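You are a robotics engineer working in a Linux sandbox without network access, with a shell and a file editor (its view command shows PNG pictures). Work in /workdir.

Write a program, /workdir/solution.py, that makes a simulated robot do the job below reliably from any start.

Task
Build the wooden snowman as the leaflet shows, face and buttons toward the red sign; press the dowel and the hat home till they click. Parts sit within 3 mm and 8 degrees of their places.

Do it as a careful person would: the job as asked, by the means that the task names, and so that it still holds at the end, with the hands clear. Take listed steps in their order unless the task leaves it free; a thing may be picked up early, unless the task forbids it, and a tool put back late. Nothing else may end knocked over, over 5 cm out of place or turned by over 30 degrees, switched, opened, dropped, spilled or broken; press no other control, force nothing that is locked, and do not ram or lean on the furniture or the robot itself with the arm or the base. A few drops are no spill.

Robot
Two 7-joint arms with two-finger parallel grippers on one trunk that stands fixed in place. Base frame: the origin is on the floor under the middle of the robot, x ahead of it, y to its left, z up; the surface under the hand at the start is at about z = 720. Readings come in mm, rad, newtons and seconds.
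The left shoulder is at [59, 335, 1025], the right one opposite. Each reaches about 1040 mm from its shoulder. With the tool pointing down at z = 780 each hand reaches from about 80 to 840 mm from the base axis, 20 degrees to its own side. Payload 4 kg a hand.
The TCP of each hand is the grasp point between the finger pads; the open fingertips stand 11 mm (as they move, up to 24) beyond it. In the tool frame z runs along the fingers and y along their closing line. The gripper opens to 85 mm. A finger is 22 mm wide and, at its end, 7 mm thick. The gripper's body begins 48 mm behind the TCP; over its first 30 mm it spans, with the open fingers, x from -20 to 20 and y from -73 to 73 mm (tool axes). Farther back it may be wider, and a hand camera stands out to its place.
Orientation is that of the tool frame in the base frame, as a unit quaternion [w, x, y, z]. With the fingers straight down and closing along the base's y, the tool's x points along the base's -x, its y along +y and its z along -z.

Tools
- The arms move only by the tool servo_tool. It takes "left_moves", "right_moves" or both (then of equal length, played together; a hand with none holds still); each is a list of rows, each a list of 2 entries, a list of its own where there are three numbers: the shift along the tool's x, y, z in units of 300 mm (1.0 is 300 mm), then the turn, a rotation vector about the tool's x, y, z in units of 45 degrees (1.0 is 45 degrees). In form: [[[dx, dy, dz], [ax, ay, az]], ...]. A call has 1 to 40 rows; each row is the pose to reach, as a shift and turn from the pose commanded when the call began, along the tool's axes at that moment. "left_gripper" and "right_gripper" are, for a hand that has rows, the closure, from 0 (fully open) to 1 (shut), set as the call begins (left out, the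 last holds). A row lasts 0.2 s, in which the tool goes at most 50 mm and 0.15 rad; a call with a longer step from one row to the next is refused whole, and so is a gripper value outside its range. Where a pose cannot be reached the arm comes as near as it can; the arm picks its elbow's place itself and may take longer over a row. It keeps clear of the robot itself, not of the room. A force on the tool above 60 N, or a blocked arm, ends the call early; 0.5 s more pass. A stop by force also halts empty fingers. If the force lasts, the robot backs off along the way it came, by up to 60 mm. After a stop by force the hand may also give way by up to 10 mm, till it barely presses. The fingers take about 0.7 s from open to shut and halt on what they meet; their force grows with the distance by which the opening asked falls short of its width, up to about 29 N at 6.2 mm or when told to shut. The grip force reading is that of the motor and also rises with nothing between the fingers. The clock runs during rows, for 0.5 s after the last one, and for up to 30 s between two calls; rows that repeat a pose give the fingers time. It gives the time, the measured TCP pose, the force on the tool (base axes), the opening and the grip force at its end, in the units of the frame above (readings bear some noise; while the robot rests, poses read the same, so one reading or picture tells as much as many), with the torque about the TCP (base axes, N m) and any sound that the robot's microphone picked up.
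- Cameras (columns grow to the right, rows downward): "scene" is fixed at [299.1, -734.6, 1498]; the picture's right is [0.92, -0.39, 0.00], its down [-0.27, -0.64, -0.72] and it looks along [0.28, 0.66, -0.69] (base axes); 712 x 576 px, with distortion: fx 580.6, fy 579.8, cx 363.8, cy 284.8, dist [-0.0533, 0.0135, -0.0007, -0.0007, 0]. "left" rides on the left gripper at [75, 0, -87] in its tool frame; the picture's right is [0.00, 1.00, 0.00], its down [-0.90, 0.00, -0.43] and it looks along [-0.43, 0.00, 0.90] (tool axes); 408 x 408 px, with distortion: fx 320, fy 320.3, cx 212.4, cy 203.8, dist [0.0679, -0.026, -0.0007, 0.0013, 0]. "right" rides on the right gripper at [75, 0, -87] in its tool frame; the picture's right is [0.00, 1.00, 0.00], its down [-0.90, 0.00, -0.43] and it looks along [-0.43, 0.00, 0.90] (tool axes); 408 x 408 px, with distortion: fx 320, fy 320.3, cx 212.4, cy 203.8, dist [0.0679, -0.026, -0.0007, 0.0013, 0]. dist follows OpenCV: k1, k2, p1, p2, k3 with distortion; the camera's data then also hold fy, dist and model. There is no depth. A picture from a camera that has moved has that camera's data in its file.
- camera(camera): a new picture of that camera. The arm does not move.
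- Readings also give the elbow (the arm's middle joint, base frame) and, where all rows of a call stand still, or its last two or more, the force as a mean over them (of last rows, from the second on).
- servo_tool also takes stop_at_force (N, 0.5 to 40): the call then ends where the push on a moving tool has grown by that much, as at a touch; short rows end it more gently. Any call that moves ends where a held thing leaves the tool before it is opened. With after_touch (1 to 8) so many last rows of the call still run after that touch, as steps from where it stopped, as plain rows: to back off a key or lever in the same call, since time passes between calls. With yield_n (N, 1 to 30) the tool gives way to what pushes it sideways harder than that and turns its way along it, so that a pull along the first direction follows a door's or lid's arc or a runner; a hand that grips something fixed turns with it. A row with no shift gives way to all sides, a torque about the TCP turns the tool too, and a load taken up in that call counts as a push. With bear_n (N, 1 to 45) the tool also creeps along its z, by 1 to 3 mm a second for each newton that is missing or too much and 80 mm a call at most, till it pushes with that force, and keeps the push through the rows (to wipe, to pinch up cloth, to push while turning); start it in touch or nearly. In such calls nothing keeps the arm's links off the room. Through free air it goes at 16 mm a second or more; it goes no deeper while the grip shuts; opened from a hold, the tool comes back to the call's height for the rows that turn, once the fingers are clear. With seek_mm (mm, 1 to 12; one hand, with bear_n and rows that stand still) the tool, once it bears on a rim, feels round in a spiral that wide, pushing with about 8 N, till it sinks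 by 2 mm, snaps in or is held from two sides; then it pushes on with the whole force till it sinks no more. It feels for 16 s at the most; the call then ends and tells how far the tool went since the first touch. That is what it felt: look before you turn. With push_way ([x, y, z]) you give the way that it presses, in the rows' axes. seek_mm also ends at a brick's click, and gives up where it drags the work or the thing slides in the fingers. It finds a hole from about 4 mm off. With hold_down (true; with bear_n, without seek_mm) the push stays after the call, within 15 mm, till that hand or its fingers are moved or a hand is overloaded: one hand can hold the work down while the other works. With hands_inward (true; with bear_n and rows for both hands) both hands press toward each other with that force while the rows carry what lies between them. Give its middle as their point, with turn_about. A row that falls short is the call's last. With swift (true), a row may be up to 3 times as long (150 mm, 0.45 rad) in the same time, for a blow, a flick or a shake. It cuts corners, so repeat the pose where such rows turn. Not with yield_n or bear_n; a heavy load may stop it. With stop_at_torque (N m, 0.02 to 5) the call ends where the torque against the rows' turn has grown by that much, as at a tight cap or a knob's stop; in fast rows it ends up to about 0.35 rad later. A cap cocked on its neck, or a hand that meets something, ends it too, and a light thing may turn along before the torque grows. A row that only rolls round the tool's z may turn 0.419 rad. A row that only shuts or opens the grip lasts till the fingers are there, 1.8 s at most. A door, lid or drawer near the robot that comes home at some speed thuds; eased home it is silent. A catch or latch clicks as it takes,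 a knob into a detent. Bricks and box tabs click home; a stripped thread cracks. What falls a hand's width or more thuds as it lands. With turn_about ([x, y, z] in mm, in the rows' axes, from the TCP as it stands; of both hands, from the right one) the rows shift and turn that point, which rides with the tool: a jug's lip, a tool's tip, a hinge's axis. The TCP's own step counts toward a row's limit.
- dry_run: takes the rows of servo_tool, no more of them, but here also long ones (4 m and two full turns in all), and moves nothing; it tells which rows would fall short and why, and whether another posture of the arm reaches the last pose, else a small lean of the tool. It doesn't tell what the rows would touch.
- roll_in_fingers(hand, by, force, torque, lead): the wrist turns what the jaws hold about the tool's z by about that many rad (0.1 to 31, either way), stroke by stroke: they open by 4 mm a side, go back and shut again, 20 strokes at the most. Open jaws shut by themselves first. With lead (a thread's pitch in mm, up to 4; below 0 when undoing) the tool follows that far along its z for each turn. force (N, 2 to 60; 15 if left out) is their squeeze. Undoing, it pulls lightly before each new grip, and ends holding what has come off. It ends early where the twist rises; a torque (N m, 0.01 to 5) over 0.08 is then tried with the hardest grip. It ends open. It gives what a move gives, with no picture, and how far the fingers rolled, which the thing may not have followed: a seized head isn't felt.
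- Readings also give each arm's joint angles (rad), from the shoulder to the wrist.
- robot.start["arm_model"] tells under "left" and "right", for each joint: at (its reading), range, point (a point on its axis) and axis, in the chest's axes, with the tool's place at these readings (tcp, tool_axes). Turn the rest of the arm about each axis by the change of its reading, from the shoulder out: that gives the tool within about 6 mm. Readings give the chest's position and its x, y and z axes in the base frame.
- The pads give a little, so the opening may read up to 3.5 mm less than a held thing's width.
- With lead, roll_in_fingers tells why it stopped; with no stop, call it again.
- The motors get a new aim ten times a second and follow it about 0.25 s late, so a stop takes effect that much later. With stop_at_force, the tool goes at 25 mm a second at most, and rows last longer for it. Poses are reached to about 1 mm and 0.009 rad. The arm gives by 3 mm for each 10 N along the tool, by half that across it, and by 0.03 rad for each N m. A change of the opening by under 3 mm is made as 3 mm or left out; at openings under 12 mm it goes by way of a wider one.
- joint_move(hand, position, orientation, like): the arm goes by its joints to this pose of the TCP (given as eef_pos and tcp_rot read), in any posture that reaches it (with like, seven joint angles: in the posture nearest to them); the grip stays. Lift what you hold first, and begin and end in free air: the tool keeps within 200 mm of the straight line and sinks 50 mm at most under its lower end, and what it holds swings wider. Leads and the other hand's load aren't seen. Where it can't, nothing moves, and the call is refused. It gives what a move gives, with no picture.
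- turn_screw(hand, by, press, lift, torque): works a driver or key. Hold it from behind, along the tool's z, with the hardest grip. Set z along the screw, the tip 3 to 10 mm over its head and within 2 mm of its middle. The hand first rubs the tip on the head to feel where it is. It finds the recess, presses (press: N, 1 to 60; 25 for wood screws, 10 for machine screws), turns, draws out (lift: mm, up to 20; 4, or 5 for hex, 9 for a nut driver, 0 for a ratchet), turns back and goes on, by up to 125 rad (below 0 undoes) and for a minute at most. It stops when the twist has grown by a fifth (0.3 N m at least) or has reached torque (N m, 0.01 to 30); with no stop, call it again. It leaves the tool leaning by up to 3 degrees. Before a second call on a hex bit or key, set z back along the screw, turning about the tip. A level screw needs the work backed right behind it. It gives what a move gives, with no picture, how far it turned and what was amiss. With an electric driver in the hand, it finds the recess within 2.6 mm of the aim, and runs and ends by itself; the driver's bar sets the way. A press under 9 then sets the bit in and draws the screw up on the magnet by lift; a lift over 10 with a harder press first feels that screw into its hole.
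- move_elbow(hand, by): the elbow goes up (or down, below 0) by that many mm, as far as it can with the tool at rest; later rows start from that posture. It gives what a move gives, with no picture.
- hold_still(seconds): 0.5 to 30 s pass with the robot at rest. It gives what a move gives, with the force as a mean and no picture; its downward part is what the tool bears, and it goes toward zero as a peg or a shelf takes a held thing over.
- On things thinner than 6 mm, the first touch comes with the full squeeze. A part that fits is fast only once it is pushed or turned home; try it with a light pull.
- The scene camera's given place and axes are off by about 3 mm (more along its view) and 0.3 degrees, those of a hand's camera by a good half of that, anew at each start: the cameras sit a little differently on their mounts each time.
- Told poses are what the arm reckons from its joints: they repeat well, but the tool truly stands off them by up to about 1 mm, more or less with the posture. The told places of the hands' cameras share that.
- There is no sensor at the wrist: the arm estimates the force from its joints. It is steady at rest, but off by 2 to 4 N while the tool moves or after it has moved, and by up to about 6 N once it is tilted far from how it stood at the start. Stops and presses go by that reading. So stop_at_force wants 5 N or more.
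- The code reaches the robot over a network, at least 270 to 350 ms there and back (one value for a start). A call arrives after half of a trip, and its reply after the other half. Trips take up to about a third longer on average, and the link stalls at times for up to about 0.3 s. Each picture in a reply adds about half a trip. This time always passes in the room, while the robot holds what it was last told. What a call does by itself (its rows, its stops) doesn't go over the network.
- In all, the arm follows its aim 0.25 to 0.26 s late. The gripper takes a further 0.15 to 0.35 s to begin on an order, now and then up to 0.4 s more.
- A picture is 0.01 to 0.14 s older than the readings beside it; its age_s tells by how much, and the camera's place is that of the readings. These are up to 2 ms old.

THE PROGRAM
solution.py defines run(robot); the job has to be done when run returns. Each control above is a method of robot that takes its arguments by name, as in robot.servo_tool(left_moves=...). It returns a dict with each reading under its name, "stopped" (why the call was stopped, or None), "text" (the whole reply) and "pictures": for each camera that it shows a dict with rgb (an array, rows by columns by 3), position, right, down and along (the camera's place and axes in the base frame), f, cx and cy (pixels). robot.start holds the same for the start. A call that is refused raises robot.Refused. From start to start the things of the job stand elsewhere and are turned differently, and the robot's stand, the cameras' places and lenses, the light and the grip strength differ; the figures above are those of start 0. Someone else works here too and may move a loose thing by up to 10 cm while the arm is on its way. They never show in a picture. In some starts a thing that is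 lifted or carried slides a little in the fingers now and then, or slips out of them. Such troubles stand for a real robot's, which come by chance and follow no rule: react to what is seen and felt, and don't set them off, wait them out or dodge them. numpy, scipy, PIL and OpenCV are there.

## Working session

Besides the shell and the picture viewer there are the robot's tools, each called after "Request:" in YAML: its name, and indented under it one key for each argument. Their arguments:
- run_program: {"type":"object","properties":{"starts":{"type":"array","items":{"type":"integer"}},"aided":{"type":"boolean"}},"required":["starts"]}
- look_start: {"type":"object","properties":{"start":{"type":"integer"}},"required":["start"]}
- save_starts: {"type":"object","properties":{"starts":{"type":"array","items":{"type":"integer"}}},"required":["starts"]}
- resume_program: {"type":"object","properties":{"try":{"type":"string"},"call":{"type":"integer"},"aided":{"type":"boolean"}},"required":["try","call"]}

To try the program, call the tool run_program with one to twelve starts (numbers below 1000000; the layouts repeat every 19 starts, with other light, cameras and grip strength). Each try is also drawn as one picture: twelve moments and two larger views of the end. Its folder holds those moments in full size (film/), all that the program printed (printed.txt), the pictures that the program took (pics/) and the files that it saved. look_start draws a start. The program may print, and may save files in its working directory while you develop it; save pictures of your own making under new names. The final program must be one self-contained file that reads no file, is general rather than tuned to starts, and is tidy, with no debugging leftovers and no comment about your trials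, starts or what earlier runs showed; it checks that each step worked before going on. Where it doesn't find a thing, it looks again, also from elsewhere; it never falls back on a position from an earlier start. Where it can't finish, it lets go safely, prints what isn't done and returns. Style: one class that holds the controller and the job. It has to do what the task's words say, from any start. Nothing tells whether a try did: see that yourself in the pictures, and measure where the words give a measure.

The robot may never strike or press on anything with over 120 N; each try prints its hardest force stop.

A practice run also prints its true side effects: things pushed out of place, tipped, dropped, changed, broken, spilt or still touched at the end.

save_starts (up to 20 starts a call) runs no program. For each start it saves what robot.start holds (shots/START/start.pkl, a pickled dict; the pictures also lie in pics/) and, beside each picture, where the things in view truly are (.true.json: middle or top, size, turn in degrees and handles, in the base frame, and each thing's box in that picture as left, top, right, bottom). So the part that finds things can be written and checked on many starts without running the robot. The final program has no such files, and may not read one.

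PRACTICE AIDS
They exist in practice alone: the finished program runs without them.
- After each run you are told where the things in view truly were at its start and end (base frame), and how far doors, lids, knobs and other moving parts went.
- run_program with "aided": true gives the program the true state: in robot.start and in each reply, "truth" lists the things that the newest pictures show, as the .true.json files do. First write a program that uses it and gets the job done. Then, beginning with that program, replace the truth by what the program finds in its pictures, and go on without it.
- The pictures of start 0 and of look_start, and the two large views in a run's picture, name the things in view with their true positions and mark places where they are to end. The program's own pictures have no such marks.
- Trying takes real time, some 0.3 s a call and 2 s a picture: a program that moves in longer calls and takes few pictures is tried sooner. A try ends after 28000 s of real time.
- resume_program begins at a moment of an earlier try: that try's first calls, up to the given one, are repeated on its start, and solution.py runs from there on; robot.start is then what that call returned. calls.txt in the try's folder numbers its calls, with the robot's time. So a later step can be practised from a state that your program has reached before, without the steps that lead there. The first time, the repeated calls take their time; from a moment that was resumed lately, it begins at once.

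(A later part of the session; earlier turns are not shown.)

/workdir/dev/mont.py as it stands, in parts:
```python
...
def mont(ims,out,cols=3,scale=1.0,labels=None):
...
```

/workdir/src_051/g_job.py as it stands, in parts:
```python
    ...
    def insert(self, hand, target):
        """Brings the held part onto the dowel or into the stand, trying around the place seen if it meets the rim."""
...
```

```bash
cd /workdir; ls runs/051_start202 runs/051_start202/pics | head -150 | tr '\n' ' '; echo; head -5 runs/051_start202/calls.txt; cat runs/051_start202/printed.txt; cat dev/mont.py
```

```text
runs/051_start202: calls.txt film film.png pics printed.txt solution.py  runs/051_start202/pics: 000_left.json 000_left.png 000_right.json 000_right.png 000_scene.json 000_scene.png 004_left.json 004_left.png 008_right.json 008_right.png 010_right.json 010_right.png 013_left.json 013_left.png 016_left.json 016_left.png 018_left.json 018_left.png 021_left.json 021_left.png 023_left.json 023_left.png 027_right.json 027_right.png 029_right.json 029_right.png 033_right.json 033_right.png 035_right.json 035_right.png 038_right.json 038_right.png 040_right.json 040_right.png 044_right.json 044_right.png 054_right.json 054_right.png 057_right.json 057_right.png 059_right.json 059_right.png 062_left.json 062_left.png 066_right.json 066_right.png 069_right.json 069_right.png 071_left.json 071_left.png 074_right.json 074_right.png 077_right.json 077_right.png 083_right.json 083_right.png 093_right.json 093_right.png 120_right.json 120_right.png 122_right.json 122_right.png 125_right.json 125_right.png 147_right.json 147_right.png 150_right.json 150_right.png 152_right.json 152_right.png 154_left.json 154_left.png 158_left.json 158_left.png 161_left.json 161_left.png 172_left.json 172_left.png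 194_right.json 194_right.png 196_right.json 196_right.png 198_right.json 198_right.png 201_right.json 201_right.png 203_right.json 203_right.png 205_right.json 205_right.png 207_right.json 207_right.png 211_right.json 211_right.png 218_right.json 218_right.png 237_right.json 237_right.png 239_right.json 239_right.png 241_right.json 241_right.png 244_left.json 244_left.png 246_left.json 246_left.png 252_right.json 252_right.png 261_right.json 261_right.png 263_right.json 263_right.png 273_right.json 273_right.png 276_right.json 276_right.png 278_right.json 278_right.png 280_right.json 280_right.png 282_left.json 282_left.png 284_right.json 284_right.png 286_right.json 286_right.png 288_left.json 288_left.png 291_left.json 291_left.png 293_left.json 293_left.png 297_right.json 297_right.png 306_right.json 306_right.png 317_right.json 317_right.png 326_right.json 326_right.png 328_right.json 
1 5.4 s servo_tool
2 7.1 s servo_tool
3 7.4 s camera
4 13.6 s servo_tool
5 15.3 s servo_tool
dowel: the dowel slipped out of the fingers
scarf: cannot see how the scarf sits in the fingers
The snowman is built.
import sys,glob
from PIL import Image,ImageDraw
def mont(ims,out,cols=3,scale=1.0,labels=None):
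    ims=[Image.open(i).convert('RGB') if isinstance(i,str) else (Image.fromarray(i) if not isinstance(i,Image.Image) else i) for i in ims]
    ims=[i.resize((int(i.width*scale),int(i.height*scale)),Image.LANCZOS) if scale!=1 else i for i in ims]
    w=max(i.width for i in ims);h=max(i.height for i in ims)
    W=Image.new('RGB',(w*min(cols,len(ims)),h*((len(ims)+cols-1)//cols)))
    for k,i in enumerate(ims):
        W.paste(i,((k%cols)*w,(k//cols)*h))
        if labels: ImageDraw.Draw(W).text(((k%cols)*w+3,(k//cols)*h+3),str(labels[k]),fill=(255,255,0))
    W.save(out)
if __name__=='__main__':
    f=sys.argv[4:]
    mont(f,sys.argv[1],int(sys.argv[2]),float(sys.argv[3]),[x.split('/')[-1] for x in f])
```

View /workdir/runs/051_start202/film.png

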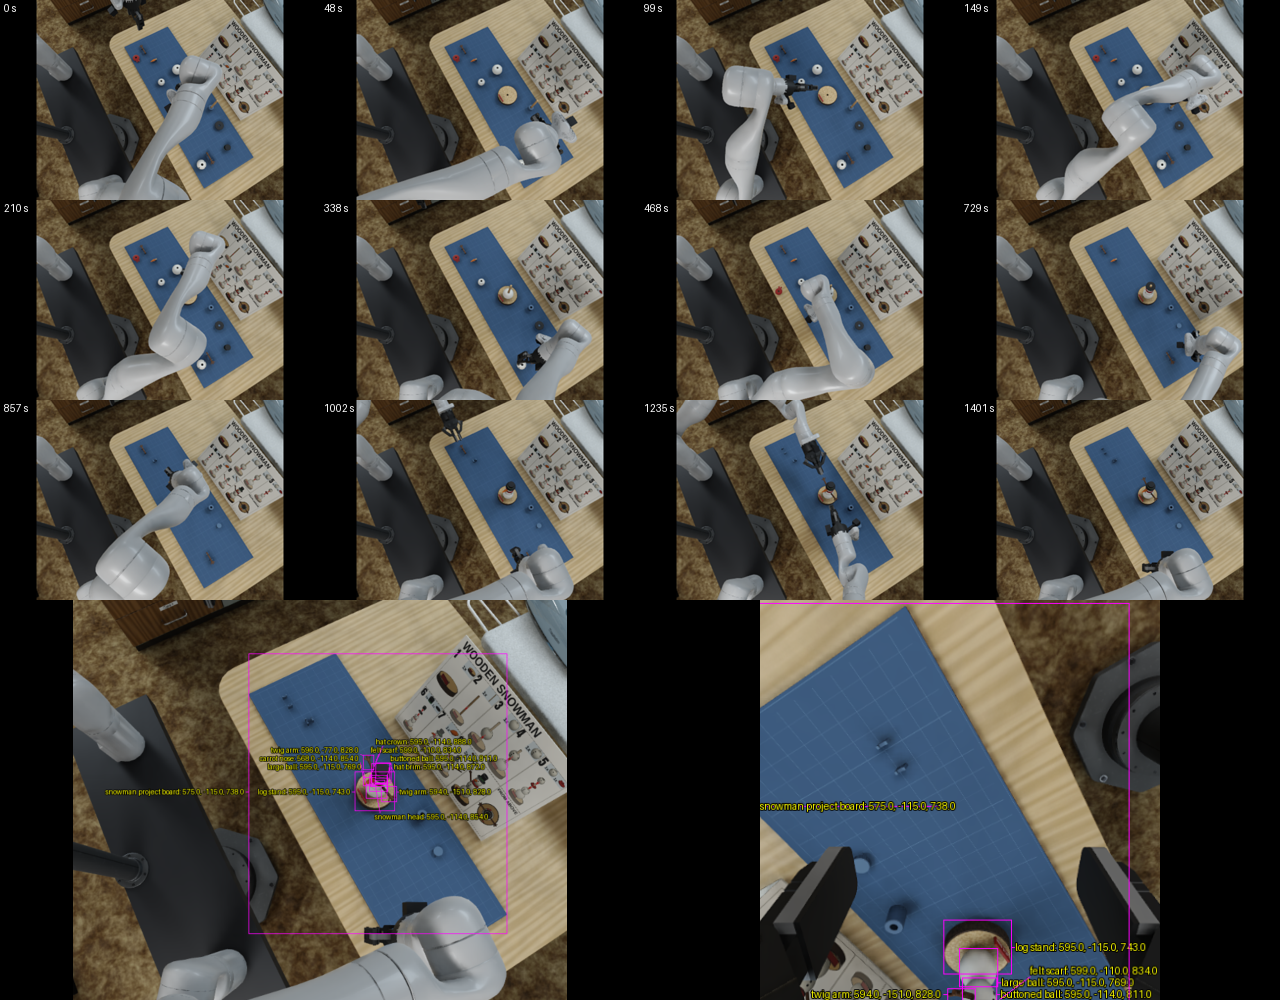

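```bash
cd /workdir && P=runs/051_start202/pics; python dev/mont.py v/a.png 4 0.8 $P/244_left.png $P/246_left.png $P/252_right.png $P/261_right.png $P/263_right.png $P/273_right.png $P/276_right.png $P/278_right.png $P/293_left.png $P/297_right.png $P/306_right.png $P/317_right.png; sed -n 250,275p runs/051_start202/calls.txt | tr '\n' ';'
```

```text
250 500.2 s camera;251 502.7 s servo_tool;252 503.1 s camera;253 508.4 s servo_tool;254 510.0 s servo_tool;255 513.6 s servo_tool;256 514.0 s camera;257 516.1 s servo_tool;258 517.3 s servo_tool;259 518.6 s servo_tool;260 519.8 s servo_tool;261 521.4 s servo_tool;262 523.1 s servo_tool;263 528.2 s servo_tool;264 528.5 s camera;265 530.6 s servo_tool;266 531.8 s servo_tool;267 533.1 s servo_tool;268 534.3 s servo_tool;269 535.6 s servo_tool;270 536.8 s servo_tool;271 538.0 s servo_tool;272 539.3 s servo_tool;273 540.2 s servo_tool;274 541.5 s servo_tool;275 541.8 s camera;
```

View /workdir/v/a.png

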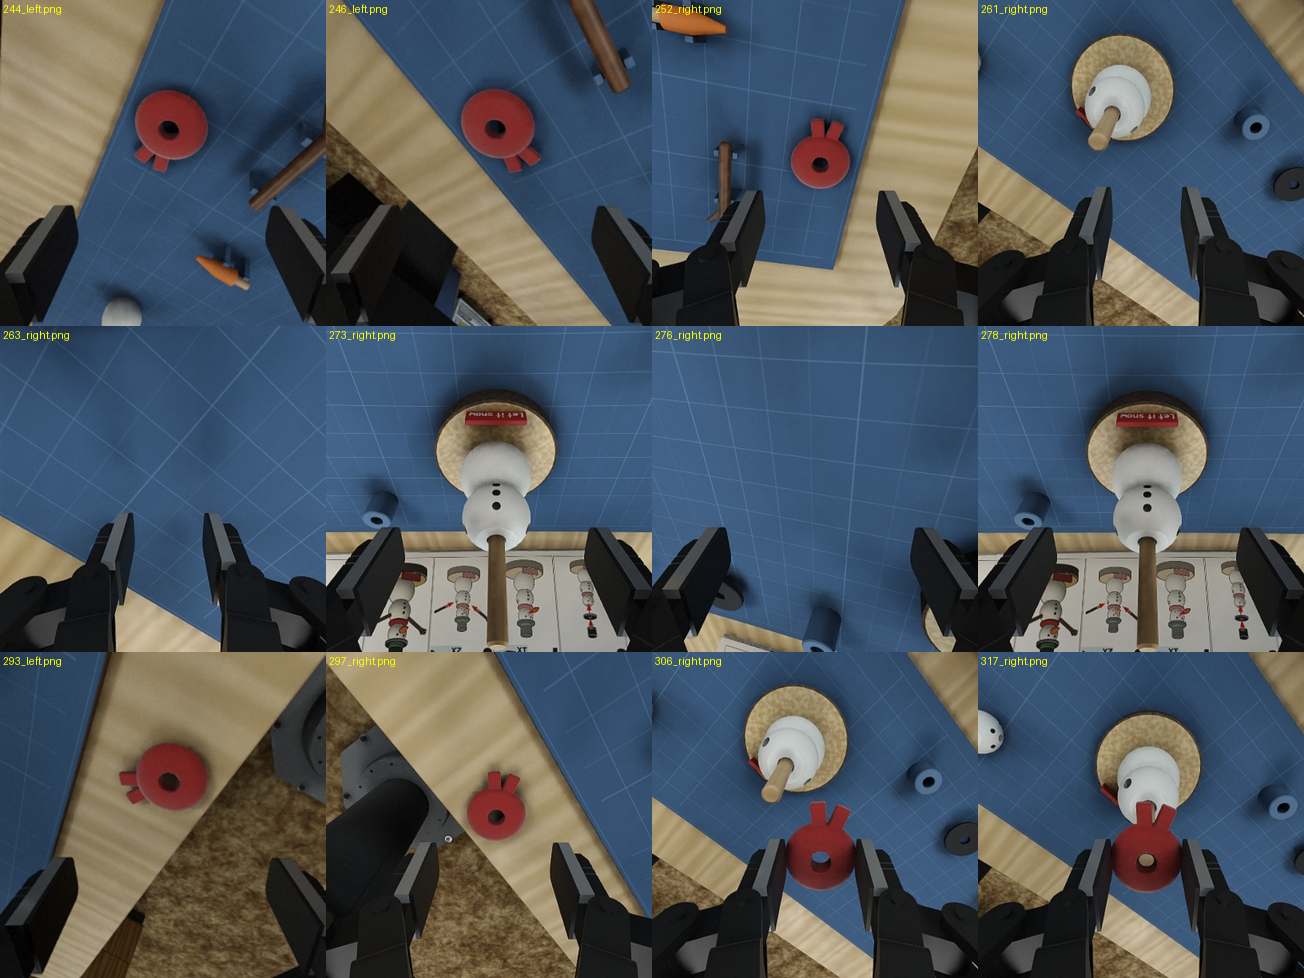

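```bash
cd /workdir && cat > dev/redpics.py <<'E'
# redpics.py rundir lo hi : montage of the pictures between two calls
import sys,glob
sys.path.insert(0,'/workdir/dev')
from mont import mont
f=[p for p in sorted(glob.glob(sys.argv[1]+'/pics/*.png')) if int(sys.argv[2])<=int(p.split('/')[-1][:3])<=int(sys.argv[3])]
mont(f,sys.argv[4],7,0.5,[x.split('/')[-1] for x in f])
E
python dev/redpics.py runs/051_start203 175 290 v/a.png; python dev/redpics.py runs/051_start206 170 370 v/b.png;  python dev/redpics.py runs/051_start208 175 290 v/c.png
```

```text
(no output)
```

```bash
cd /workdir; ls v/ | head; ls runs | tail -15; cmp solution.py dev/final_051.py && echo same
```

```text
a.png
b.png
c.png
crown.txt
insp.txt
l1.txt
leaf0.png
leaf1.png
s1.txt
s2.txt
048_start52
049_start52
050_start52
051_start200
051_start201
051_start202
051_start203
051_start204
051_start205
051_start206
051_start207
051_start208
051_start209
051_start210
051_start211
same
```

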